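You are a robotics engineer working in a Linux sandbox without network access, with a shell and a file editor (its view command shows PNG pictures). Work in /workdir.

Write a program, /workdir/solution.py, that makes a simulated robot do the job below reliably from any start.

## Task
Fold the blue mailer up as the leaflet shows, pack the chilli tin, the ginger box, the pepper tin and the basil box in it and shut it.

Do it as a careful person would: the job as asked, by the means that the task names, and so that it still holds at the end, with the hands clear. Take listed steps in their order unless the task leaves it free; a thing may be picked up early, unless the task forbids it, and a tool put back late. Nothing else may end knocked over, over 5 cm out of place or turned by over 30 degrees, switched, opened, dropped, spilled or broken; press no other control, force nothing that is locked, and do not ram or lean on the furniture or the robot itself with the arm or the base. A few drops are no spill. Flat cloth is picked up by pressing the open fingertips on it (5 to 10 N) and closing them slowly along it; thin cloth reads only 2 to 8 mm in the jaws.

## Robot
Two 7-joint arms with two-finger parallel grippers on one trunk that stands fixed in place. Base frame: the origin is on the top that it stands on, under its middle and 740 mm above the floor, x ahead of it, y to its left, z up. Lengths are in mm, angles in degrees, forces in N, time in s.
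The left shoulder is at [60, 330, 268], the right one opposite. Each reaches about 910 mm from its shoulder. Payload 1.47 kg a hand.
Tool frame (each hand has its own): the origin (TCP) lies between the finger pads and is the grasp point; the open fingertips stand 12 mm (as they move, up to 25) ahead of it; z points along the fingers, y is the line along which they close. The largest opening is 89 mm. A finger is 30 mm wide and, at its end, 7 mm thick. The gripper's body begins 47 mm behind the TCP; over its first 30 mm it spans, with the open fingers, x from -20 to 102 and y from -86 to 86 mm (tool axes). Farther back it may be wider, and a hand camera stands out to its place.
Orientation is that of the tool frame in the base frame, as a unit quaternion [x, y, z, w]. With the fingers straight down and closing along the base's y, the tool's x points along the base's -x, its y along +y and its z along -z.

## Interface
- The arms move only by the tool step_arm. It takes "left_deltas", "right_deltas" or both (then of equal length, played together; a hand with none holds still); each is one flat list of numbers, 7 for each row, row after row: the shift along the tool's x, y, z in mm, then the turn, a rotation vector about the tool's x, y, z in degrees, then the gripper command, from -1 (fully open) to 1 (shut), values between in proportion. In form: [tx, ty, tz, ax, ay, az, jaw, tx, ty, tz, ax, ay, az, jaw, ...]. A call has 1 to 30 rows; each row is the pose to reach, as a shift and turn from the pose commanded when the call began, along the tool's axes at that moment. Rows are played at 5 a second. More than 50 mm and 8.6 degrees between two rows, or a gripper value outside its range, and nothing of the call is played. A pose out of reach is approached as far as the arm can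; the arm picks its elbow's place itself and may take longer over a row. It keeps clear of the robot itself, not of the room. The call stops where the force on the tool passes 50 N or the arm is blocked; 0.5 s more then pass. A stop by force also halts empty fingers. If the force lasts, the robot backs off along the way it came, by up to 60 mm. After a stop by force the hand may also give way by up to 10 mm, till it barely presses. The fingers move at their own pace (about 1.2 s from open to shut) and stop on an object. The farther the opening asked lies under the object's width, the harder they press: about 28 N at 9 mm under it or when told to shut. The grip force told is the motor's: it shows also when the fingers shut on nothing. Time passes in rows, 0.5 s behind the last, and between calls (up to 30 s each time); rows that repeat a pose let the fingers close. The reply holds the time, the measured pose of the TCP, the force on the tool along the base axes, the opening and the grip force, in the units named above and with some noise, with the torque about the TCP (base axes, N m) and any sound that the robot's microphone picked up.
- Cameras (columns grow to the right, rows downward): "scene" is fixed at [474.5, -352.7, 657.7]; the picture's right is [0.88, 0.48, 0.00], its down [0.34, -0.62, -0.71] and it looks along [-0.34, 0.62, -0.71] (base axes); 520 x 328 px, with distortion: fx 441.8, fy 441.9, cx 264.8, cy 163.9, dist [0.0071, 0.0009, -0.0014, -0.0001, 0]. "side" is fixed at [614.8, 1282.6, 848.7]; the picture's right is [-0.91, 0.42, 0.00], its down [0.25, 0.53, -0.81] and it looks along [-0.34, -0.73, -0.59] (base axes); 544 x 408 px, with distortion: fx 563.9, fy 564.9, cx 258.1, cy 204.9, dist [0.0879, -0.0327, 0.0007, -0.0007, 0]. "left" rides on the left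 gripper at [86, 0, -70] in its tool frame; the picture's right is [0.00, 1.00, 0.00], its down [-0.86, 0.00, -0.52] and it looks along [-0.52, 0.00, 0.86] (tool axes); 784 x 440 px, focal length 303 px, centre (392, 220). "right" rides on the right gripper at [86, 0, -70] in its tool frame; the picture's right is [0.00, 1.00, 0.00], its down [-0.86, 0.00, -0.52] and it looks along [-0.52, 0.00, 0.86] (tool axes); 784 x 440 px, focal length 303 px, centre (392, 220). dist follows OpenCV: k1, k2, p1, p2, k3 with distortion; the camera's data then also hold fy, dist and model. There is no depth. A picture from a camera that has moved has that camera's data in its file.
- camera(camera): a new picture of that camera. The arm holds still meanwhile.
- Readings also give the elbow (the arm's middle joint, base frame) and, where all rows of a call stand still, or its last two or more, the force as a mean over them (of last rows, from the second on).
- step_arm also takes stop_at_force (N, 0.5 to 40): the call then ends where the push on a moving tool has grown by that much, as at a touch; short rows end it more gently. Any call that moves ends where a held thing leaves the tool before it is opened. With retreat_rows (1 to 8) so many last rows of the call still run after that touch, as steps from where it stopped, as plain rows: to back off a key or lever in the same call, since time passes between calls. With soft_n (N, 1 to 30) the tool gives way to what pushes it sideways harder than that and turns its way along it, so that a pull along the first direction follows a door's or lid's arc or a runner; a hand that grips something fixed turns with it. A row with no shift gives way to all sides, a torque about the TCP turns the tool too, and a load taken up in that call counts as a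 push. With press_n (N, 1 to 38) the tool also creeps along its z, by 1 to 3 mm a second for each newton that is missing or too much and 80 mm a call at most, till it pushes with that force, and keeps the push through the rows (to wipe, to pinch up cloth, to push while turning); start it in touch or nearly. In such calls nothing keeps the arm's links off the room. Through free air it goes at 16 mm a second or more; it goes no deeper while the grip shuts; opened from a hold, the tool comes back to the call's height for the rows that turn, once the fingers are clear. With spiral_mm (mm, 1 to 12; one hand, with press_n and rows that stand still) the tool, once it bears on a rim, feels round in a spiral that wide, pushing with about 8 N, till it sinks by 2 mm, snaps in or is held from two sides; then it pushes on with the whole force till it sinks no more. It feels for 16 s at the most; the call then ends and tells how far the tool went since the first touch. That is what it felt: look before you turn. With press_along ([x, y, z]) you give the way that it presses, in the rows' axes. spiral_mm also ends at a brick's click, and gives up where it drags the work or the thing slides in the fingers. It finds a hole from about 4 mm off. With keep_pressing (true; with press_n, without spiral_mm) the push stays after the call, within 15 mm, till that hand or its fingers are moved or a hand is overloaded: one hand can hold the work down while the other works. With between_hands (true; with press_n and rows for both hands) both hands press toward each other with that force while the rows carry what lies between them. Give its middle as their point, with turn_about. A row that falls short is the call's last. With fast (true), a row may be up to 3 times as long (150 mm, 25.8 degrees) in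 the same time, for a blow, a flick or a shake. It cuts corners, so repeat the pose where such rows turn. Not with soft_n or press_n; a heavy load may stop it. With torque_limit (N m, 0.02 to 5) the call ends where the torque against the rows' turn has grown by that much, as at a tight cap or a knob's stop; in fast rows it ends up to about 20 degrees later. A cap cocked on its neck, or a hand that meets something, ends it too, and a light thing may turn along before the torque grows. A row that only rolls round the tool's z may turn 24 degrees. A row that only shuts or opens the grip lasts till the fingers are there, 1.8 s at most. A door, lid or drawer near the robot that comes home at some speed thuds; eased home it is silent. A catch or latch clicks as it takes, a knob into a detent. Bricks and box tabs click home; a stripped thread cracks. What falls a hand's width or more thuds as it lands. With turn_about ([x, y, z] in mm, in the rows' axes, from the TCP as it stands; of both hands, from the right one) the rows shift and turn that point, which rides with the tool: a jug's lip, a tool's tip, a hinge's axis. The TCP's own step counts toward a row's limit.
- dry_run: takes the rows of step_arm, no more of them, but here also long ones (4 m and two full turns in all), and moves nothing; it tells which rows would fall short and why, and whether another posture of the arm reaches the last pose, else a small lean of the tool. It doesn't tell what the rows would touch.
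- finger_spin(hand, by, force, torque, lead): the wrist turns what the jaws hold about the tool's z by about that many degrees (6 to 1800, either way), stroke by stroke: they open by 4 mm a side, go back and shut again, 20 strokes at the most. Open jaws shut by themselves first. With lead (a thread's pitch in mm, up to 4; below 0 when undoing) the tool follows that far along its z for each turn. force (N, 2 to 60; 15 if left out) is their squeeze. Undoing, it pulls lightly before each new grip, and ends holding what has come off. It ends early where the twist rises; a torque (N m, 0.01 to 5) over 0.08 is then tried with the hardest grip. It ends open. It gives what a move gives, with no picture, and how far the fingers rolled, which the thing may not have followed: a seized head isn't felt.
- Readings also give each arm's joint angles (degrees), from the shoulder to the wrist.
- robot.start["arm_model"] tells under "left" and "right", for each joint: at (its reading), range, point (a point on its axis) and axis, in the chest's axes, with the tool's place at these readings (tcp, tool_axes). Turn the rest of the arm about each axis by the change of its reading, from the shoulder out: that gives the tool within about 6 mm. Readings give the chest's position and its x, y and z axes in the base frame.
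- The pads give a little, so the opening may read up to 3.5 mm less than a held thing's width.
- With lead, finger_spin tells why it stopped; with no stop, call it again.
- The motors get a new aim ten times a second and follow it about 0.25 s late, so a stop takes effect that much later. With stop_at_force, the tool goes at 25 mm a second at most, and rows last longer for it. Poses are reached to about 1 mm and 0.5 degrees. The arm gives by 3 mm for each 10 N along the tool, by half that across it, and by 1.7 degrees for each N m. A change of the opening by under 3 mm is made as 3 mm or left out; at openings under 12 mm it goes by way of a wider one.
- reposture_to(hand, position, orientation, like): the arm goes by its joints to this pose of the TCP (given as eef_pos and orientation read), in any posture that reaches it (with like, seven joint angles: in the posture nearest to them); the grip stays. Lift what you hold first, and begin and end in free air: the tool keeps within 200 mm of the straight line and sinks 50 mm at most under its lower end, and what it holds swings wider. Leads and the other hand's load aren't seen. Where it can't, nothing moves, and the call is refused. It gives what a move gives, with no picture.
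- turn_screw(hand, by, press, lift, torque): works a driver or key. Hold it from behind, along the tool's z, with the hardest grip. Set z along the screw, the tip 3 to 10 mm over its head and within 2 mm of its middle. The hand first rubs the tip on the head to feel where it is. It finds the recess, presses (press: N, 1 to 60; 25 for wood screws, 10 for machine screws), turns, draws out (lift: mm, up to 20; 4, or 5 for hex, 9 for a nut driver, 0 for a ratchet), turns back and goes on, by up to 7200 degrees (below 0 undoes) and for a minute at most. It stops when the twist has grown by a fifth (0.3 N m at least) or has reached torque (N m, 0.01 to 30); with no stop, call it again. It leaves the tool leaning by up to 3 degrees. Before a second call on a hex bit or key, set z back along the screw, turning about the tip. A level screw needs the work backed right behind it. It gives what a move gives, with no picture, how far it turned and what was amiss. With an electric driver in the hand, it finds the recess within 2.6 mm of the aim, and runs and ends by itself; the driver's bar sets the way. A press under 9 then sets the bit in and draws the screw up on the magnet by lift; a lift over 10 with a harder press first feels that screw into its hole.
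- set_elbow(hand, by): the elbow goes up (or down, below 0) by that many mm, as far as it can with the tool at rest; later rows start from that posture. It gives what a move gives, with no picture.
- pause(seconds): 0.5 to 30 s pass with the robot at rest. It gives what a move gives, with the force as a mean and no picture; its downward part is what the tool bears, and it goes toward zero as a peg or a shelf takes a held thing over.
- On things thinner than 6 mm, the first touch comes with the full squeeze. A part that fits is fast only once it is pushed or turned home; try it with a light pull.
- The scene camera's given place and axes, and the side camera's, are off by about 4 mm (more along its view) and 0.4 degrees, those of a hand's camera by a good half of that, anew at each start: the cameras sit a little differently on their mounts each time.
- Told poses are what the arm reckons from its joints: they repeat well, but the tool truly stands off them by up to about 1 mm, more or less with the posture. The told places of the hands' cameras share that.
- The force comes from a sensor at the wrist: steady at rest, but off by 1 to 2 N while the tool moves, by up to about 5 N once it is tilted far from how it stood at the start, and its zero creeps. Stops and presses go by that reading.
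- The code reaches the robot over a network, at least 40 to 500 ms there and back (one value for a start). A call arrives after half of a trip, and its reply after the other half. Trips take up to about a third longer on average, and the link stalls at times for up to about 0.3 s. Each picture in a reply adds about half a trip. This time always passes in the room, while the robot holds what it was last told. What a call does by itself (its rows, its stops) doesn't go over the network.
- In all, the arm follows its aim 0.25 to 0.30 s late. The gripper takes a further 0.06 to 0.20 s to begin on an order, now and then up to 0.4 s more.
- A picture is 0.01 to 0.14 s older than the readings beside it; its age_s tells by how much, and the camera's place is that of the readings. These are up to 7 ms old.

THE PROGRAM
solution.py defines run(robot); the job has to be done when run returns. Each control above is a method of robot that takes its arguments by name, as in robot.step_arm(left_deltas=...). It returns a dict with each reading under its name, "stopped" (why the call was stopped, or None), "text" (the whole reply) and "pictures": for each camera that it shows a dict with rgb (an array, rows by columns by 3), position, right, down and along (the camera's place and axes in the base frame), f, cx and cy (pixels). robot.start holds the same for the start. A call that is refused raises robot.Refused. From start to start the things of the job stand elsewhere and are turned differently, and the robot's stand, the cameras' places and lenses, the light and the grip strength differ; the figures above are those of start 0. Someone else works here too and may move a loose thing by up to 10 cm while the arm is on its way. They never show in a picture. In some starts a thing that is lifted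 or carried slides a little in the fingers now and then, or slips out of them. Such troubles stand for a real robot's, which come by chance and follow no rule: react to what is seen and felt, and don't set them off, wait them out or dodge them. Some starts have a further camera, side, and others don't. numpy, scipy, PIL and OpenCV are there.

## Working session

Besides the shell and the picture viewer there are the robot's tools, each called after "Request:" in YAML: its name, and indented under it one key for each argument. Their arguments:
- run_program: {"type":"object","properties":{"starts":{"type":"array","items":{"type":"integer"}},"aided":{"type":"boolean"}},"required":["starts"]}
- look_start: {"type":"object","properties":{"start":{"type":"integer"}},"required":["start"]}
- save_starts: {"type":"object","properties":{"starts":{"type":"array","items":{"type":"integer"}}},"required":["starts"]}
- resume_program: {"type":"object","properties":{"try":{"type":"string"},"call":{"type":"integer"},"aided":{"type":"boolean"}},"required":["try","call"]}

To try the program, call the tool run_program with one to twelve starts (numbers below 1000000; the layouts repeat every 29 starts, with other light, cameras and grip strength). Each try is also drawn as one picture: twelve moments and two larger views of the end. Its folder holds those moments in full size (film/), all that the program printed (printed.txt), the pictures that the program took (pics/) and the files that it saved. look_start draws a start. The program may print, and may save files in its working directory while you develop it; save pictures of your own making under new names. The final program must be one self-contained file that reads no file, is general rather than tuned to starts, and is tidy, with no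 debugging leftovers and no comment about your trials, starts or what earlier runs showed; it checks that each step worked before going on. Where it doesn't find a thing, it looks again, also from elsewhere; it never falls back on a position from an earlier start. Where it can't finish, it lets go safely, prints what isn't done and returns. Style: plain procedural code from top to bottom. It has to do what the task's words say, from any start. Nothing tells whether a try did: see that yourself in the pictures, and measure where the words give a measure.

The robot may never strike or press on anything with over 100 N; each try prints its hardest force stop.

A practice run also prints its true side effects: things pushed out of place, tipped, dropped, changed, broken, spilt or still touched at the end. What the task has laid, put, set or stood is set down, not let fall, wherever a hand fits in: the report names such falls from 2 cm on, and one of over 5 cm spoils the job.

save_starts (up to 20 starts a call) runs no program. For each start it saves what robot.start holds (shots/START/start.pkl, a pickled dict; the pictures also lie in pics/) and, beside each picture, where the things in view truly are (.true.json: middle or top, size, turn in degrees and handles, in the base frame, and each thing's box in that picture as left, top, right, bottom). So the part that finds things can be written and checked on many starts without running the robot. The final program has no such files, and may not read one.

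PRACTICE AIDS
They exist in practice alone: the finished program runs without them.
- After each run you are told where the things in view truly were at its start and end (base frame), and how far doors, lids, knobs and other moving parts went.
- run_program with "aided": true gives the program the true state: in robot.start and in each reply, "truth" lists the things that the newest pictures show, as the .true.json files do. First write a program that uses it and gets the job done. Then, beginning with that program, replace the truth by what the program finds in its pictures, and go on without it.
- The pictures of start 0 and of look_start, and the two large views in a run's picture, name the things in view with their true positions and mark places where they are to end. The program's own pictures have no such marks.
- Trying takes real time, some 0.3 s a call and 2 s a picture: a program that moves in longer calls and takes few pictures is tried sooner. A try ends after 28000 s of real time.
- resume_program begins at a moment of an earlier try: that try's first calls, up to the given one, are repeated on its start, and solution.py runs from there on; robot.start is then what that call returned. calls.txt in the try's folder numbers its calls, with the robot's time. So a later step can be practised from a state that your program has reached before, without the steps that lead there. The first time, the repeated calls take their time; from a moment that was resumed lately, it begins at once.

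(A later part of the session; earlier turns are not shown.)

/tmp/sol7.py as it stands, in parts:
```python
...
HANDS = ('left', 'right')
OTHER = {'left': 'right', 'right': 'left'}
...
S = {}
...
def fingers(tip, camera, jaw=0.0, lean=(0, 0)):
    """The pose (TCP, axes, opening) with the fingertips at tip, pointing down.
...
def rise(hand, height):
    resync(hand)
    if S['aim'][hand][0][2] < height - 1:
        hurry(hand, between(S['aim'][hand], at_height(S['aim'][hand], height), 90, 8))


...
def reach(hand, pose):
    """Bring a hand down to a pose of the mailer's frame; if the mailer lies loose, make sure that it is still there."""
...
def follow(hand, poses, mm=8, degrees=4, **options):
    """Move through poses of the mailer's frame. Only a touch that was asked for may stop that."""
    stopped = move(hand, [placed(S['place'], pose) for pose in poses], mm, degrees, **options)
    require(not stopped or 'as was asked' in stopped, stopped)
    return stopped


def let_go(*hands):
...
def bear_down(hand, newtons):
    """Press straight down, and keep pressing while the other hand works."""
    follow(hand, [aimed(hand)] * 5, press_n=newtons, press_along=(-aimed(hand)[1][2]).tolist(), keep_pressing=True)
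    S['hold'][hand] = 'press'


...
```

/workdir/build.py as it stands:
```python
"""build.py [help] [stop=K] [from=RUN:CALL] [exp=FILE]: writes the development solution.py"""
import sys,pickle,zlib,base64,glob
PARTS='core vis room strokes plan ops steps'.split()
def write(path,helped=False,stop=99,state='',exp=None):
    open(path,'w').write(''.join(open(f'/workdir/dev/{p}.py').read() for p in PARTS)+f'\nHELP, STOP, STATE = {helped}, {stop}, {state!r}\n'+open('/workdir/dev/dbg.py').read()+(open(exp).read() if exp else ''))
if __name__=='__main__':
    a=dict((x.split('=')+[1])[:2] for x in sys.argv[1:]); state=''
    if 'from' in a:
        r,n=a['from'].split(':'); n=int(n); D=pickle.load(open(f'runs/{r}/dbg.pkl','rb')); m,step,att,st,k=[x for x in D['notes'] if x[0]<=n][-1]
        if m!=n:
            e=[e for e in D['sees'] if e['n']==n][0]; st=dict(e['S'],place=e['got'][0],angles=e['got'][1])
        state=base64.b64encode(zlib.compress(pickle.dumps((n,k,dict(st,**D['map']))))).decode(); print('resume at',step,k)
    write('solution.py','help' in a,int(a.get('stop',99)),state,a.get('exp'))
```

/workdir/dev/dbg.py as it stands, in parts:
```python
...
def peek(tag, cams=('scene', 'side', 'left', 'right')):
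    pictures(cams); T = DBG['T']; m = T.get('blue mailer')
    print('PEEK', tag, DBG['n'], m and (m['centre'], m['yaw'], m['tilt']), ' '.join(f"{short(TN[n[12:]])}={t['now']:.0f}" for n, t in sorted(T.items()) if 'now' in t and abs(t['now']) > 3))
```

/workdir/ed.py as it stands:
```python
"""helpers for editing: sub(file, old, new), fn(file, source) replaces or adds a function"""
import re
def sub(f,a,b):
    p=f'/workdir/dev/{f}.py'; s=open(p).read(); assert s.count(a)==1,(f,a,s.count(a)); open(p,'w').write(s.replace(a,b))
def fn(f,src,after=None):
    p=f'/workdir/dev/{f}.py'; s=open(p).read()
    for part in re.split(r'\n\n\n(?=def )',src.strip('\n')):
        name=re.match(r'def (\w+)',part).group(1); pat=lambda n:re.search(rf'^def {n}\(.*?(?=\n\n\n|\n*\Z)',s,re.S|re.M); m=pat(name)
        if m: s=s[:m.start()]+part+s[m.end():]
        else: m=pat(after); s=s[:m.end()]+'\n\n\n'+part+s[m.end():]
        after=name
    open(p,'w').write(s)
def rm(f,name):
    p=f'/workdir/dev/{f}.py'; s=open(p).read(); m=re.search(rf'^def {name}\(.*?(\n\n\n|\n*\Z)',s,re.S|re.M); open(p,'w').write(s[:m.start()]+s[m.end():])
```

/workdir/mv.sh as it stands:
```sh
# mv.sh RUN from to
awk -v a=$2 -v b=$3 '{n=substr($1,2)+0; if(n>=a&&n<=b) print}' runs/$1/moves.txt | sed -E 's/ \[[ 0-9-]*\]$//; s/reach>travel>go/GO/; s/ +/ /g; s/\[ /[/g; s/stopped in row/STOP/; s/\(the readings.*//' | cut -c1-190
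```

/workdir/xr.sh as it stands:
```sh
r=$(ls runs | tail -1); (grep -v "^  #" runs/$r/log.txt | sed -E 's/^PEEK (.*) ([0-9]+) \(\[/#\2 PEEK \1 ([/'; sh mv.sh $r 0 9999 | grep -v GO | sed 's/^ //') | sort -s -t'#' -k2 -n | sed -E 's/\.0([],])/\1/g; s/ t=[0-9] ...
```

View /tmp/m.png

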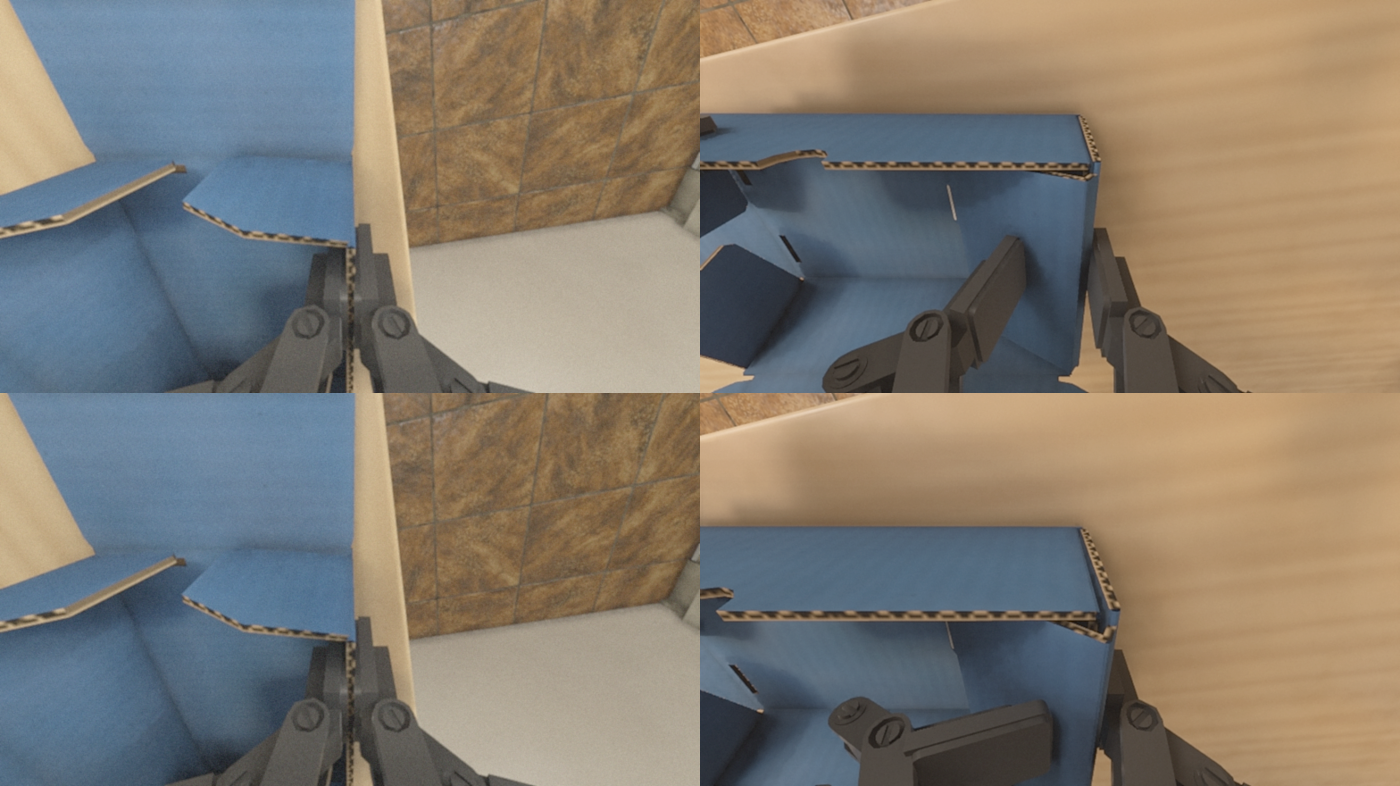

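```bash
cd /workdir && cat > dev/x1.py <<'E'
def main():
    hand = [h for h in HANDS if not S['hold'][h]][0]; s = S['first side']
    P = lambda i, o, z, lean=0: fingers([s * (i + o) / 2, -14, z], 270, o - i, (s * lean, 0))
    reach(hand, P(188,242,84))
    follow(hand, [P(*w) for w in ((150,204,88),(110,164,94),(90,144,92))], 20)
    follow(hand, [P(*w) for w in ((78,128,85),(73,122,76),(71,118,66))], 6); peek('0')
    bear_down(OTHER[hand], 5); peek('1')
    follow(hand, [P(*w) for w in ((68,112,57),(66,107,48))], 6); peek('a')
    follow(hand, [P(*w) for w in ((69,106,38),(72,106,28),(74,106,12))], 6); peek('b')
    follow(hand, [P(*w) for w in ((80,106,11),(86,106,11),(92,106,11),(99,99,11),(99,99,11),(99,99,11))], 6); peek('c')
    follow(hand, [P(*w) for w in ((96,105,11),(96,105,11),(96,105,11),(96,105,4))], 3); peek('d')
    follow(hand, [P(*w) for w in ((93,107,6),(93,107,6),(80,120,6),(80,120,6))], 3); peek('e')
    rise(hand, 150); let_go(*HANDS); peek('f')
E
python build.py help from=048_start0:371 exp=dev/x1.py
```

```text
resume at roll_first_wall 8
```

Request:
resume_program:
  try: "048_start0"
  call: 371
  aided: true

```text
start 0: the program ran to its end; ended at 566 s after 44 calls; force stops 0; side effects: none; picture: runs/055_start0/film.png
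truly, at the start (base frame, mm): blue mailer middle [214.0, 170.0, 2.0], turned 56.0 degrees; chilli tin middle [342.0, 600.0, 15.0], turned 97.0 degrees; blue mailer inside top [211.0, 172.0, 3.0], turned 56.0 degrees; ginger box middle [262.0, 590.0, 15.0], turned 97.0 degrees; pepper tin middle [183.0, 580.0, 15.0], turned 97.0 degrees; basil box middle [103.0, 570.0, 15.0], turned 97.0 degrees; green napkin middle [203.0, 836.0, 18.0], its own corners [[233.0, 820.0, 1.0], [243.0, 941.0, 10.0], [107.0, 831.0, 51.0], [133.0, 759.0, 1.0]], 30% lying open; blue checked towel middle [-76.0, 843.0, 16.0], its own corners [[58.0, 832.0, 1.0], [13.0, 906.0, 5.0], [-216.0, 831.0, 3.0], [-114.0, 706.0, 1.0]], 30% lying open; white parts tray middle [223.0, 585.0, 6.0], turned 97.0 degrees; blue mailer front wall middle [291.0, 119.0, 2.0], turned to 0.0 degrees (shut 90.0, open 0.0); blue mailer right front ear middle [361.0, 226.0, 2.0], turned to -0.0 degrees (shut 90.0, open 0.0); blue mailer left front ear middle [220.0, 13.0, 2.0], turned to -0.0 degrees (shut 90.0, open 0.0); blue mailer right outer wall middle [289.0, 283.0, 2.0], turned to 0.0 degrees (shut 90.0, open 0.0); blue mailer right wall top middle [308.0, 312.0, 2.0], turned to 0.0 degrees (shut 90.0, open 0.0); blue mailer left outer wall middle [139.0, 58.0, 2.0], turned to 0.0 degrees (shut 90.0, open 0.0); blue mailer right inner wall middle [327.0, 340.0, 2.0], turned to 0.0 degrees (shut 90.0, open 0.0)
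truly, at the end (base frame, mm): blue mailer middle [321.0, 135.0, 2.0], turned 79.0 degrees; chilli tin middle [342.0, 600.0, 15.0], turned 97.0 degrees; blue mailer inside top [317.0, 135.0, 3.0], turned 79.0 degrees; ginger box middle [262.0, 590.0, 15.0], turned 97.0 degrees; pepper tin middle [183.0, 580.0, 15.0], turned 97.0 degrees; basil box middle [103.0, 570.0, 15.0], turned 97.0 degrees; blue mailer right front ear middle [373.0, 230.0, 31.0], turned to 83.7 degrees (shut 90.0, open 0.0); blue mailer right back ear middle [306.0, 245.0, 32.0], turned to 78.0 degrees (shut 90.0, open 0.0); blue mailer right lid wing middle [281.0, 260.0, 125.0], turned to -0.2 degrees (shut 90.0, open 0.0); blue mailer left lid wing middle [238.0, 33.0, 125.0], turned to -1.4 degrees (shut 90.0, open 0.0); blue mailer left wall top middle [302.0, 36.0, 66.0], turned to 69.6 degrees (shut 90.0, open 0.0); blue mailer right outer wall middle [346.0, 267.0, 2.0], turned to 0.1 degrees (shut 90.0, open 0.0); blue mailer right wall top middle [352.0, 302.0, 2.0], turned to -0.2 degrees (shut 90.0, open 0.0); blue mailer left inner wall middle [303.0, 41.0, 36.0], turned to 107.6 degrees (shut 90.0, open 0.0); blue mailer left outer wall middle [302.0, 33.0, 33.0], turned to 89.8 degrees (shut 90.0, open 0.0); blue mailer left front ear middle [335.0, 30.0, 31.0], turned to 89.6 degrees (shut 90.0, open 0.0)
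truly, parts that move: blue mailer front wall turns from 90 (shut) to 0 (open) degrees: 0 at the start, 0 to 92.2 on the way, 91.3 at the end; blue mailer right front ear turns from 90 (shut) to 0 (open) degrees: -0 at the start, -0 to 86.5 on the way, 83.7 at the end; blue mailer left front ear turns from 90 (shut) to 0 (open) degrees: -0 at the start, -0 to 89.6 on the way, 89.6 at the end; blue mailer right outer wall turns from 90 (shut) to 0 (open) degrees: 0 at the start, 0 to 0.2 on the way, 0.1 at the end; blue mailer right wall top turns from 90 (shut) to 0 (open) degrees: 0 at the start, -0.2 to 0 on the way, -0.2 at the end; blue mailer left outer wall turns from 90 (shut) to 0 (open) degrees: 0 at the start, 0 to 90 on the way, 89.8 at the end; blue mailer right inner wall turns from 90 (shut) to 0 (open) degrees: 0 at the start, 0 to 0.2 on the way, 0.2 at the end; blue mailer right back ear turns from 90 (shut) to 0 (open) degrees: 82.3 at the start, 77.9 to 82.3 on the way, 78 at the end
```

```bash
cd /workdir; sh xr.sh | sed -E 's/rbe=.*//' | head -28
```

```text
end 415 565.3 1
#374 r tip [-117.1 -14. 92.1] F [-2.3 -0.8 0.8] oF [1.1 -1.7 14.7] op 53.6 
#375 r tip [-93. -14.5 68. ] F [-1.4 -0.3 3.3] oF [1.3 -1.1 14.8] op 48.0 
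#379 PEEK 0 ([323, 135, 2], 78, 0) lbe=89 lfe=89 li=39 lo=84 lt=55 
#380 l bear_down tip [101.4 1.9 41.5] F [0.9 -0.3 6.1] oF [-0.5 -1. 2.5] op 21.2 
#384 PEEK 1 ([323, 135, 2], 78, 0) lbe=90 lfe=90 li=39 lo=88 lt=56 
#385 r tip [-86.8 -14.2 49.2] F [-0.7 -0.6 3.1] oF [1.1 -1. 5.6] op 40.8 
#389 PEEK a ([323, 135, 2], 78, 0) lbe=90 lfe=90 li=48 lo=89 lt=73 
#390 r tip [-90.2 -13.7 12. ] F [0.7 -0.7 1.4] oF [1.1 -1. 5.5] op 31.6 
#394 PEEK b ([323, 135, 2], 78, 0) front=91 lbe=90 lfe=90 li=60 lo=89 lt=98 
#395 r tip [-100.2 -14.2 12.7] F [-3.7 0.4 6.5] oF [0.6 -1.5 5.7] op 9.2 g23 
#399 PEEK c ([322, 134, 2], 79, 0) front=91 lfe=90 li=111 lo=90 lt=70 
#400 r tip [-99.4 -14.8 6.9] F [-2.9 -0.3 6.6] oF [0.8 -1.3 5.8] op 10.4 g5 
#404 PEEK d ([322, 134, 2], 79, 0) front=91 lfe=90 li=110 lo=90 lt=69 
#405 r tip [-100.7 -13.9 5.9] F [-0.6 -0.3 0.1] oF [0.7 -1.3 5.8] op 40.4 
#409 PEEK e ([322, 134, 2], 79, 0) front=91 lfe=90 li=108 lo=90 lt=70 
#410 r rise tip [-100. -13.9 125.3] F [-0.3 -0.5 0. ] oF [1.9 -0.4 5.8] op 40.4 
#411 l let_go tip [101.8 3.4 63.7] F [0.8 -0.1 -0.2] oF [-0.6 -0.5 -0.1] op 20.0 
#415 PEEK f ([321, 135, 2], 79, 0) lfe=90 li=108 lo=90 lt=70 
```

```bash
cd /workdir && cat > dev/x1.py <<'E'
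def main():
    hand = [h for h in HANDS if not S['hold'][h]][0]; s = S['first side']
    P = lambda i, o, z, lean=0: fingers([s * (i + o) / 2, -14, z], 270, o - i, (s * lean, 0))
    Q = lambda jaw, z, lean=0: fingers([s * 100, -14, z], 270, jaw, (s * lean, 0))
    reach(hand, P(188,242,84))
    follow(hand, [P(*w) for w in ((150,204,88),(110,164,94),(90,144,92))], 20)
    follow(hand, [P(*w) for w in ((78,128,85),(73,122,76),(71,118,66))], 6)
    bear_down(OTHER[hand], 5)
    follow(hand, [P(*w) for w in ((68,112,57),(66,107,48),(69,106,38),(72,106,28),(74,106,14))], 6); peek('b')
    follow(hand, [P(*w) for w in ((80,106,14),(86,106,14),(92,106,14),(99,99,14),(99,99,14),(99,99,14))], 6); peek('c', [hand])
    follow(hand, [Q(0, 5)], 2); peek('d', [hand])
    follow(hand, [Q(0, -2)], 2); peek('d2', [hand])
    follow(hand, [Q(0, 8)], 4)
    for jaw in (8, 6, 4):
        if S['clicks']: break
        follow(hand, [Q(20, 8)] * 2 + [Q(20, 30)] + [Q(jaw, 30)] * 3, 12); peek(f'j{jaw}', [hand])
        follow(hand, [Q(jaw, 3)], 3); peek(f'k{jaw}', [hand])
    follow(hand, [Q(14, 6)] * 2 + [Q(40, 6)] * 2, 3); peek('e', [hand])
    rise(hand, 150); let_go(*HANDS); peek('f')
E
python build.py help from=048_start0:371 exp=dev/x1.py
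```

```text
resume at roll_first_wall 8
```

Request:
resume_program:
  try: "048_start0"
  call: 371
  aided: true

```text
start 0: the program ran to its end; ended at 564 s after 25 calls; force stops 0; side effects: none; picture: runs/056_start0/film.png
truly, at the start (base frame, mm): blue mailer middle [214.0, 170.0, 2.0], turned 56.0 degrees; chilli tin middle [342.0, 600.0, 15.0], turned 97.0 degrees; blue mailer inside top [211.0, 172.0, 3.0], turned 56.0 degrees; ginger box middle [262.0, 590.0, 15.0], turned 97.0 degrees; pepper tin middle [183.0, 580.0, 15.0], turned 97.0 degrees; basil box middle [103.0, 570.0, 15.0], turned 97.0 degrees; green napkin middle [203.0, 836.0, 18.0], its own corners [[233.0, 820.0, 1.0], [243.0, 941.0, 10.0], [107.0, 831.0, 51.0], [133.0, 759.0, 1.0]], 30% lying open; blue checked towel middle [-76.0, 843.0, 16.0], its own corners [[58.0, 832.0, 1.0], [13.0, 906.0, 5.0], [-216.0, 831.0, 3.0], [-114.0, 706.0, 1.0]], 30% lying open; white parts tray middle [223.0, 585.0, 6.0], turned 97.0 degrees; blue mailer front wall middle [291.0, 119.0, 2.0], turned to 0.0 degrees (shut 90.0, open 0.0); blue mailer right front ear middle [361.0, 226.0, 2.0], turned to -0.0 degrees (shut 90.0, open 0.0); blue mailer left front ear middle [220.0, 13.0, 2.0], turned to -0.0 degrees (shut 90.0, open 0.0); blue mailer right outer wall middle [289.0, 283.0, 2.0], turned to 0.0 degrees (shut 90.0, open 0.0); blue mailer right wall top middle [308.0, 312.0, 2.0], turned to 0.0 degrees (shut 90.0, open 0.0); blue mailer left outer wall middle [139.0, 58.0, 2.0], turned to 0.0 degrees (shut 90.0, open 0.0); blue mailer right inner wall middle [327.0, 340.0, 2.0], turned to 0.0 degrees (shut 90.0, open 0.0)
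truly, at the end (base frame, mm): blue mailer middle [321.0, 135.0, 2.0], turned 80.0 degrees; chilli tin middle [342.0, 600.0, 15.0], turned 97.0 degrees; blue mailer inside top [317.0, 135.0, 3.0], turned 80.0 degrees; ginger box middle [262.0, 590.0, 15.0], turned 97.0 degrees; pepper tin middle [183.0, 580.0, 15.0], turned 97.0 degrees; basil box middle [103.0, 570.0, 15.0], turned 97.0 degrees; blue mailer right front ear middle [372.0, 230.0, 31.0], turned to 83.1 degrees (shut 90.0, open 0.0); blue mailer right back ear middle [306.0, 245.0, 31.0], turned to 77.3 degrees (shut 90.0, open 0.0); blue mailer right lid wing middle [281.0, 259.0, 125.0], turned to -0.4 degrees (shut 90.0, open 0.0); blue mailer left lid wing middle [239.0, 32.0, 125.0], turned to -1.4 degrees (shut 90.0, open 0.0); blue mailer left wall top middle [303.0, 36.0, 65.0], turned to 80.2 degrees (shut 90.0, open 0.0); blue mailer right outer wall middle [345.0, 268.0, 2.0], turned to 0.2 degrees (shut 90.0, open 0.0); blue mailer right wall top middle [351.0, 302.0, 2.0], turned to -0.2 degrees (shut 90.0, open 0.0); blue mailer left inner wall middle [304.0, 40.0, 35.0], turned to 99.1 degrees (shut 90.0, open 0.0); blue mailer left outer wall middle [302.0, 33.0, 33.0], turned to 89.6 degrees (shut 90.0, open 0.0); blue mailer left front ear middle [336.0, 30.0, 31.0], turned to 89.6 degrees (shut 90.0, open 0.0)
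truly, parts that move: blue mailer front wall turns from 90 (shut) to 0 (open) degrees: 0 at the start, 0 to 92.2 on the way, 91.2 at the end; blue mailer right front ear turns from 90 (shut) to 0 (open) degrees: -0 at the start, -0 to 86.5 on the way, 83.1 at the end; blue mailer left front ear turns from 90 (shut) to 0 (open) degrees: -0 at the start, -0 to 89.8 on the way, 89.6 at the end; blue mailer right outer wall turns from 90 (shut) to 0 (open) degrees: 0 at the start, 0 to 0.2 on the way, 0.2 at the end; blue mailer right wall top turns from 90 (shut) to 0 (open) degrees: 0 at the start, -0.2 to 0 on the way, -0.2 at the end; blue mailer left outer wall turns from 90 (shut) to 0 (open) degrees: 0 at the start, 0 to 90.3 on the way, 89.6 at the end; blue mailer right inner wall turns from 90 (shut) to 0 (open) degrees: 0 at the start, 0 to 0.2 on the way, 0.2 at the end; blue mailer right back ear turns from 90 (shut) to 0 (open) degrees: 82.3 at the start, 77.3 to 82.3 on the way, 77.3 at the end
```

```bash
cd /workdir; sh xr.sh | sed -E 's/rbe=.*//' | head -32
```

```text
end 396 563.0 1
#374 r tip [-116.9 -13.8 92.2] F [-2.1 0.4 0.9] oF [0.9 -1.8 14.7] op 53.6 
#375 r tip [-93.4 -14.3 67.6] F [-1.4 -0.4 3. ] oF [-0.8 -0.4 14.5] op 48.0 
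#376 l bear_down tip [101.5 1.9 41.6] F [1.2 -0.6 6.2] oF [-0.5 -0.9 2.6] op 21.2 
#377 r tip [-90.3 -13.4 14.1] F [1. -0.7 1.3] oF [1.2 -1.1 4.9] op 31.6 
#381 PEEK b ([323, 135, 2], 78, 0) back=90 front=91 lbe=90 lfe=90 li=59 lo=89 lt=98 
#382 r tip [-100.7 -14.4 14.7] F [-3.9 0.7 6.3] oF [1.2 -2. 4.7] op 9.2 g23 
#383 PEEK c ([322, 134, 2], 79, 0) front=91 lfe=90 li=111 lo=90 lt=70 
#384 r tip [-100.6 -14.5 14.5] F [-10.9 2.7 24.5] oF [1.4 -1.4 5.1] op 9.2 g24 
#385 PEEK d ([322, 134, 2], 79, 0) front=91 lfe=90 li=110 lo=90 lt=70 
#386 r tip [-100.4 -14.7 10.6] F [-14. 4.2 31.5] oF [1.7 -1.3 4.9] op 9.6 g24 ['heard: click, click']
#387 PEEK d2 ([322, 134, 2], 79, 0) front=91 lfe=90 li=100 lo=90 lt=80 
#388 r tip [-100.5 -14.7 10.5] F [-4.4 -0.3 8.9] oF [1.8 -1.1 5.2] op 9.6 g23 
#389 r tip [-100.3 -14.2 5.4] F [-0.7 -0.9 0. ] oF [1.6 -1.1 5.3] op 40.4 
#390 PEEK e ([322, 134, 2], 79, 0) front=91 lfe=90 li=99 lo=90 lt=80 
#391 r rise tip [-100. -13.9 125.2] F [-0.9 -0.4 0.3] oF [1.4 -1. 5.4] op 40.4 
#392 l let_go tip [101.5 3.3 64.2] F [0.8 -0.6 0.3] oF [-0.7 -0.5 0. ] op 20.0 
#396 PEEK f ([321, 135, 2], 80, 0) lfe=90 li=99 lo=90 lt=80 
  #386 t=557 r  
```

```bash
cd /workdir && wc -l dev/*.py build.py ed.py && cat dev/core.py
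```

```text
     6 dev/c1.py
     8 dev/c2.py
    11 dev/c3.py
    91 dev/chk.py
   310 dev/core.py
    81 dev/dbg.py
    74 dev/dbg_old.py
    28 dev/dry.py
    19 dev/e1.py
    26 dev/e2.py
    15 dev/e3.py
    32 dev/e4.py
    52 dev/e5.py
    43 dev/e6.py
    60 dev/e7.py
    48 dev/e8.py
    30 dev/e9.py
    11 dev/g.py
    60 dev/h.py
    15 dev/k0.py
    10 dev/k1.py
     8 dev/k2.py
   121 dev/lib0.py
    40 dev/m1.py
    21 dev/m10.py
    16 dev/m11.py
    10 dev/m2.py
    44 dev/m3.py
     9 dev/m4.py
    48 dev/m5.py
    20 dev/m6.py
     4 dev/m7.py
     4 dev/m8.py
     6 dev/m9.py
    15 dev/mapview.py
    28 dev/mock.py
   370 dev/ops.py
   227 dev/ops_old.py
   321 dev/ops_v2.py
   168 dev/plan.py
    68 dev/room.py
   381 dev/steps.py
   195 dev/strokes.py
    12 dev/top.py
   233 dev/vis.py
    24 dev/viz.py
    19 dev/x1.py
    13 build.py
    14 ed.py
  3469 total
"""Fold the blue mailer, pack the four spices in it and shut it."""
import heapq

import cv2
import numpy as np
from scipy.ndimage import distance_transform_edt
from scipy.spatial.transform import Rotation

HANDS = ('left', 'right')
OTHER = {'left': 'right', 'right': 'left'}
UP = np.array([0.0, 0.0, 1.0])
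OPEN = 88.8
S = {}


class Failed(Exception):
    """A step that could not be done."""


def require(condition, trouble):
    if not condition:
        raise Failed(trouble)


# ---------------------------------------------------------------- geometry

def unit(v):
    v = np.asarray(v, float)
    return v / np.maximum(np.linalg.norm(v, axis=-1, keepdims=True), 1e-9)


def sin(degrees):
    return np.sin(np.radians(degrees))


def cos(degrees):
    return np.cos(np.radians(degrees))


def heading(v):
    return np.degrees(np.arctan2(v[..., 1], v[..., 0]))


def wrap(degrees):
    return (degrees + 180) % 360 - 180


def turn(axis, degrees):
    return cv2.Rodrigues(unit(axis) * np.radians(degrees))[0]


def steps(first, last, most):
    return np.linspace(first, last, int(np.ceil(abs(last - first) / most)) + 1)


def to_world(place, points):
    """Points in the mailer's frame, given its place (x, y, yaw), in the base frame."""
    return np.asarray(points, float) @ turn(UP, place[2]).T + [place[0], place[1], 0]


def to_mailer(place, points):
    return (np.asarray(points, float) - [place[0], place[1], 0]) @ turn(UP, place[2])


def points_at(places, points):
    """Points of the mailer's frame in the base frame, for each of many places."""
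    c, s = cos(places[:, 2:3]), sin(places[:, 2:3])
    return np.dstack([places[:, :1] + c * points[:, 0] - s * points[:, 1], places[:, 1:2] + s * points[:, 0] + c * points[:, 1],
                      0 * c + points[:, 2]])


def placed(place, pose):
    return to_world(place, pose[0]), turn(UP, place[2]) @ pose[1], pose[2]


def tip_length(jaw):
    """How far the fingertips stand ahead of the TCP."""
    return np.interp(jaw, [0, 10, 20, 35, 50, 65, 78, OPEN], [25.0, 25.8, 26.2, 25.3, 23.8, 21.1, 16.9, 13.1])


def fingers(tip, camera, jaw=0.0, lean=(0, 0)):
    """The pose (TCP, axes, opening) with the fingertips at tip, pointing down.

    camera is the heading of the hand's camera; lean tilts the wrist by that many degrees along x and y.
    """
    axes = turn([-lean[1], lean[0], 0], np.hypot(*lean)) @ turn(UP, camera) @ np.diag([1.0, -1.0, -1.0])
    return np.asarray(tip, float) - tip_length(jaw) * axes[:, 2], axes, jaw


def touching(point, toward, camera, lean=(0, 0)):
    """The pose whose shut fingers reach point with the side that faces toward."""
    tcp, axes, jaw = fingers(point, camera, 0.0, lean)
    return tcp - axes @ (np.round(toward @ axes) * [15, 7, 0]), axes, jaw


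def shifted(pose, by, jaw=None):
    return pose[0] + by, pose[1], pose[2] if jaw is None else jaw


def distance(pose, other):
    """How far two poses are apart, a degree counting as about three quarters of a millimetre."""
    return np.linalg.norm(pose[0] - other[0]) + 30 * np.linalg.norm(pose[1] - other[1])


def at_height(pose, z):
    return shifted(pose, UP * (z - pose[0][2]))


# ---------------------------------------------------------------- the blank
# The mailer's frame: origin in the middle of its floor, u to its right, v toward the lid.
# Each panel: its parent, a point of its crease, the way it extends, and its outline when flat.

PANELS = {
    'floor': (None, (0, 0), (0, 1), [(-103.2, -61.5), (103.2, -61.5), (103.2, 61.5), (-103.2, 61.5)]),
    'front': ('floor', (0, -61.5), (0, -1), [(-100, -61.5), (-100, -124), (-10.5, -124), (-7.4, -116.6), (0, -113.5),
                                             (7.4, -116.6), (10.5, -124), (100, -124), (100, -61.5)]),
    'back': ('floor', (0, 61.5), (0, 1), [(100, 61.5), (100, 124.4), (-100, 124.4), (-100, 61.5)]),
    'lid': ('back', (0, 124.4), (0, 1), [(92, 124.4), (92, 244), (-92, 244), (-92, 124.4)]),
    'flap': ('lid', (0, 244), (0, 1), [(87, 244), (87, 282), (81, 295), (68, 300.5), (-68, 300.5), (-81, 295),
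                                       (-87, 282), (-87, 244)]),
}
SIDES = {1: 'right', -1: 'left'}
EAR = [(100, 65), (153, 65), (156.5, 68), (156.5, 106.5), (132, 120), (100, 122)]
WING = [(92, 128), (100, 128), (110, 134), (124, 147), (136, 163), (145.5, 177), (145.5, 218), (92, 237)]
for _s, _side in SIDES.items():
    for _name, _parent, _outline in (
            ('front ear', 'front', [(u, -v) for u, v in EAR[::-1]]),
            ('back ear', 'back', EAR),
            ('wing', 'lid', WING),
            ('outer', 'floor', [(103.2, -62.5), (166.4, -62.5), (166.4, 62.5), (103.2, 62.5)]),
            ('top', _side + ' outer', [(166.4, -59), (173.1, -59), (173.1, 59), (166.4, 59)]),
            ('inner', _side + ' top', [(173.1, -58.5), (234, -55.5), (234, 55.5), (173.1, 58.5)])):
        PANELS[_side + ' ' + _name] = (_parent, (_s * _outline[0][0], 0), (_s, 0), [(_s * u, v) for u, v in _outline][::_s])


def grid_on(outline):
    """Points some 25 mm apart that cover a flat panel."""
    low, high = np.min(outline, 0), np.max(outline, 0)
    return np.array([(u, v, 1.5) for u in steps(low[0], high[0], 25) for v in steps(low[1], high[1], 25)
                     if cv2.pointPolygonTest(np.float32(outline), (u, v), True) > -8])


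GRIDS = {name: grid_on(panel[3]) for name, panel in PANELS.items()}


def panel_frames(angles):
    """For each panel the turn and shift that carry its flat points to their folded places."""
    frames = {None: (np.eye(3), np.zeros(3))}
    for name, (parent, crease, way, _) in PANELS.items():
        fold = turn([way[1], -way[0], 0], angles.get(name, 0.0))
        pivot = np.array([crease[0], crease[1], 1.5])
        axes, shift = frames[parent]
        frames[name] = axes @ fold, shift + axes @ (pivot - fold @ pivot)
    return frames


def on_panel(angles, name, u, v, z=1.5):
    axes, shift = panel_frames(angles)[name]
    return axes @ [u, v, z] + shift


# ---------------------------------------------------------------- the arms

UPPER_ARM, FOREARM, FOREARM_KINK, WRIST_BEHIND, WRIST_ASIDE = 297.7, 351.2, 12.75, 246.7, 76.0
# Balls (x, y, z, radius) that cover the hand, in its tool frame, and the stand's pole, in the base frame.
HAND_BALLS = np.array([[0, 7, 8, 17], [0, -7, 8, 17], [0, 30, -42, 23], [0, -30, -42, 23], [2, 21, -72, 34],
                       [2, -21, -72, 34], [0, 15, -115, 39], [0, -15, -115, 39], [-38, 0, -100, 26], [94, 0, -80, 25],
                       [60, 0, -108, 18], [0, 0, -165, 50], [0, 0, -215, 48], [0, 0, -255, 50]], float)
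JAW_SHARE = np.r_[0.5, -0.5, 0.4, -0.4, np.zeros(10)]
POLE_BALLS = np.array([[0, 0, 20, 55], [35, 0, 90, 45], [-30, 0, 100, 55], [-90, 0, 90, 45], [-40, 0, 190, 40],
                       [-55, 0, 260, 40], [-70, 0, 330, 40], [-85, 0, 400, 40], [-100, 0, 470, 40], [-115, 0, 540, 40]], float)


def posture(hand, tcp, axes):
    """Elbow, wrist, joint angles and spare reach for tool poses (arrays), with the elbow straight up."""
    shoulder, z = S['shoulder'][hand], axes[..., 2]
    aside = unit((shoulder - tcp + WRIST_BEHIND * z) * [1, 1, 0])
    for _ in range(8):
        wrist = tcp - WRIST_BEHIND * z + WRIST_ASIDE * aside
        line = wrist - shoulder
        span, out = np.linalg.norm(line, axis=-1), unit(line * [1, 1, 0])
        d = np.clip(span, 60, UPPER_ARM + FOREARM - 0.1)
        slope = np.degrees(np.arcsin(line[..., 2] / span))
        rise = slope + np.degrees(np.arccos((d * d + UPPER_ARM ** 2 - FOREARM ** 2) / (2 * d * UPPER_ARM)))
        dip = slope - np.degrees(np.arccos((d * d + FOREARM ** 2 - UPPER_ARM ** 2) / (2 * d * FOREARM))) - FOREARM_KINK
        forearm = out * cos(dip)[..., None] + UP * sin(dip)[..., None]
        toward = forearm + 0.5 * out
        aside = unit(0.4 * aside + unit(z * np.sum(toward * z, -1, keepdims=True) - toward))
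    elbow = shoulder + UPPER_ARM * (out * cos(rise)[..., None] + UP * sin(rise)[..., None])
    plane, pitch_axis = np.cross(UP, out), np.cross(z, aside)
    twist = np.degrees(np.arctan2(np.sum(np.cross(plane, pitch_axis) * forearm, -1), np.sum(plane * pitch_axis, -1)))
    roll = np.degrees(np.arctan2(np.sum(aside * axes[..., 1], -1), -np.sum(aside * axes[..., 0], -1)))
    pitch = np.degrees(np.arctan2(-np.sum(forearm * aside, -1), np.sum(forearm * z, -1)))
    way = -1 if hand == 'left' else 1
    joints = np.stack([way * heading(out), 79.85 - rise, 0 * rise, 10.15 + rise - dip, way * twist,
                       pitch, way * roll], -1)
    return elbow, wrist, joints, UPPER_ARM + FOREARM - span


def gap(balls, others):
    """The least distance between two sets of balls."""
    a, b = balls[..., :, None, :], others[..., None, :, :]
    return (np.sqrt(sum((a[..., k] - b[..., k]) ** 2 for k in range(3))) - a[..., 3] - b[..., 3]).min((-1, -2))


def stacked(poses):
    return tuple(np.array([pose[k] for pose in poses], float) for k in range(3))


def arm_room(hand, tcp, axes, jaw):
    """For poses (arrays) in the base frame: balls that cover hand and forearm, the room (mm) left to the arm, and its roll."""
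    elbow, wrist, joints, reach = posture(hand, tcp, axes)
    local = HAND_BALLS[:, :3] + np.multiply.outer(jaw, JAW_SHARE)[..., None] * [0, 1, 0]
    forearm = wrist[..., None, :] + (elbow - wrist)[..., None, :] * np.array([0, 0.22, 0.45, 0.7, 1.0])[:, None]
    centres = np.concatenate([local @ axes.swapaxes(-1, -2) + tcp[..., None, :], forearm], -2)
    balls = np.float32(np.concatenate([centres, 0 * centres[..., :1] + np.r_[HAND_BALLS[:, 3], [68] * 5][:, None]], -1))
    j1, j2, _, j4, j5, j6, j7 = np.moveaxis(joints, -1, 0)
    room = np.min([reach - 15, 160 - abs(j1), 3 * (j2 + 38), 3 * (178 - j4), 135 - abs(j5), 2 * (j6 + 15), 2 * (150 - j6), 175 - abs(j7),
                   gap(balls[..., :-3, :], S['stand'][hand]), (mapped('clear', balls) - balls[..., 3]).min(-1),
                   mapped('table', tcp) + 10 * np.maximum(tcp[..., 2] - 29, 0)], 0)
    return balls, room, j7


# ---------------------------------------------------------------- moving

def begin(robot):
    S.clear()
    S.update(robot=robot, reply=robot.start, aim={}, hold=dict.fromkeys(HANDS), angles=dict.fromkeys(PANELS, 0.0), shoulder={},
             spices={}, packed=[], waiting=None, clicks=0, clear=np.full((1, 1, 1), 999.0), table=np.full((1, 1, 1), 999.0),
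             mounts={name: np.zeros(6) for name in robot.start['pictures']}, casts=dict.fromkeys(robot.start['pictures'], 0.0))
    for hand in HANDS:
        S['shoulder'][hand] = np.add(robot.start['chest position'], robot.start['arm_model'][hand]['point'][0])
        S['aim'][hand] = measured(hand)
    S['stand'] = {hand: np.vstack([POLE_BALLS] + [[p[0], p[1], z, 105 if own == OTHER.get(hand) and z > 200 else 68]
                                                  for own, p in S['shoulder'].items() for z in (20, 80, 140, 210, 280)])
                  for hand in HANDS + (None,)}


def measured(hand):
    reply = S['reply']
    return (np.array(reply[hand + '_eef_pos'], float), Rotation.from_quat(reply[hand + '_orientation']).as_matrix(),
            reply[hand + '_opening'])


def force(hand):
    return np.array(S['reply'][hand + '_contact_force'], float)


def resync(hand):
    """In free air, take the measured pose for the commanded one where the two have come apart."""
    (tcp, axes, jaw), (true_tcp, true_axes, _) = S['aim'][hand], measured(hand)
    if np.linalg.norm(true_tcp - tcp) > 1.4:
        tcp = true_tcp
    if np.degrees(Rotation.from_matrix(axes.T @ true_axes).magnitude()) > 0.7:
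        axes = true_axes
    S['aim'][hand] = tcp, axes, jaw


def between(a, b, mm, degrees):
    """Poses from a (left out) to b in even steps."""
    spin = Rotation.from_matrix(a[1].T @ b[1]).as_rotvec()
    count = max(1, int(np.ceil(max(np.linalg.norm(b[0] - a[0]) / mm, np.degrees(np.linalg.norm(spin)) / degrees))))
    return [(a[0] + (b[0] - a[0]) * k / count, a[1] @ cv2.Rodrigues(spin * k / count)[0], b[2]) for k in range(1, count + 1)]


def move(hand, poses, mm=45, degrees=8, patience=2, **options):
    """Move a hand through poses of the base frame. Returns why it was stopped, or None."""
    path = []
    for pose in poses:
        path += between(path[-1] if path else S['aim'][hand], pose, mm, degrees)
    while path:
        played, path = [S['aim'][hand]] + path[:30], path[30:]
        tcp, axes, _ = played[0]
        rows = [np.r_[axes.T @ (p - tcp), np.degrees(Rotation.from_matrix(axes.T @ r).as_rotvec()), np.clip(1 - 2 * jaw / OPEN, -1, 1)]
                for p, r, jaw in played[1:]]
        S['reply'] = S['robot'].step_arm(**{hand + '_deltas': np.ravel(rows).tolist()}, **options)
        stopped, S['aim'][hand] = S['reply']['stopped'], played[-1]
        S['clicks'] += S['reply']['text'].count('click')
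        if stopped:
            line = [(row, pose) for row in range(1, len(played)) for pose in between(played[row - 1], played[row], 0.3, 0.5)]
            row, nearest = min(line, key=lambda entry: distance(entry[1], measured(hand)))
            S['aim'][hand] = nearest if "row's line" in stopped else measured(hand)[:2] + nearest[2:]
            if 'held thing' in stopped and not S['hold'][hand]:
                return move(hand, played[row:] + path, mm, degrees, patience, **options)
            if 'blocked' in stopped and patience and np.linalg.norm(force(hand)) < 8:
                return move(hand, played[row:] + path, mm / 2, degrees / 2, patience - 1, **options)
            return stopped
    return None


def polar(hand, pose):
    """A pose as radius, bearing and height about the shoulder, lean, and roll from straight outward."""
    line, axes = pose[0] - S['shoulder'][hand], pose[1]
    lean = unit(np.cross(-UP, axes[:, 2])) * np.arccos(np.clip(-axes[2, 2], -1, 1))
    roll = wrap(heading(cv2.Rodrigues(-lean)[0] @ axes[:, 0]) - heading(line))
    return np.array([np.hypot(line[0], line[1]), heading(line), line[2], lean[0], lean[1], roll])


def from_polar(hand, q, jaw):
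    axes = cv2.Rodrigues(np.array([q[3], q[4], 0.0]))[0] @ turn(UP, q[1] + q[5]) @ np.diag([1.0, -1.0, -1.0])
    return S['shoulder'][hand] + turn(UP, q[1]) @ [q[0], 0, q[2]], axes, jaw


def arc(hand, start, end, mm):
    """Poses round the shoulder from start to end, which keep the wrist within its roll range."""
    a, b = polar(hand, start), polar(hand, end)
    change = abs(b - a)
    length = np.linalg.norm([change[0], np.radians(change[1]) * max(a[0], b[0]), change[2]])
    count = int(max(length / mm, (abs(b[1] + b[5] - a[1] - a[5]) + np.degrees(change[3] + change[4])) / 18)) + 1
    return [from_polar(hand, a + (b - a) * k / count, end[2]) for k in range(1, count + 1)]
```

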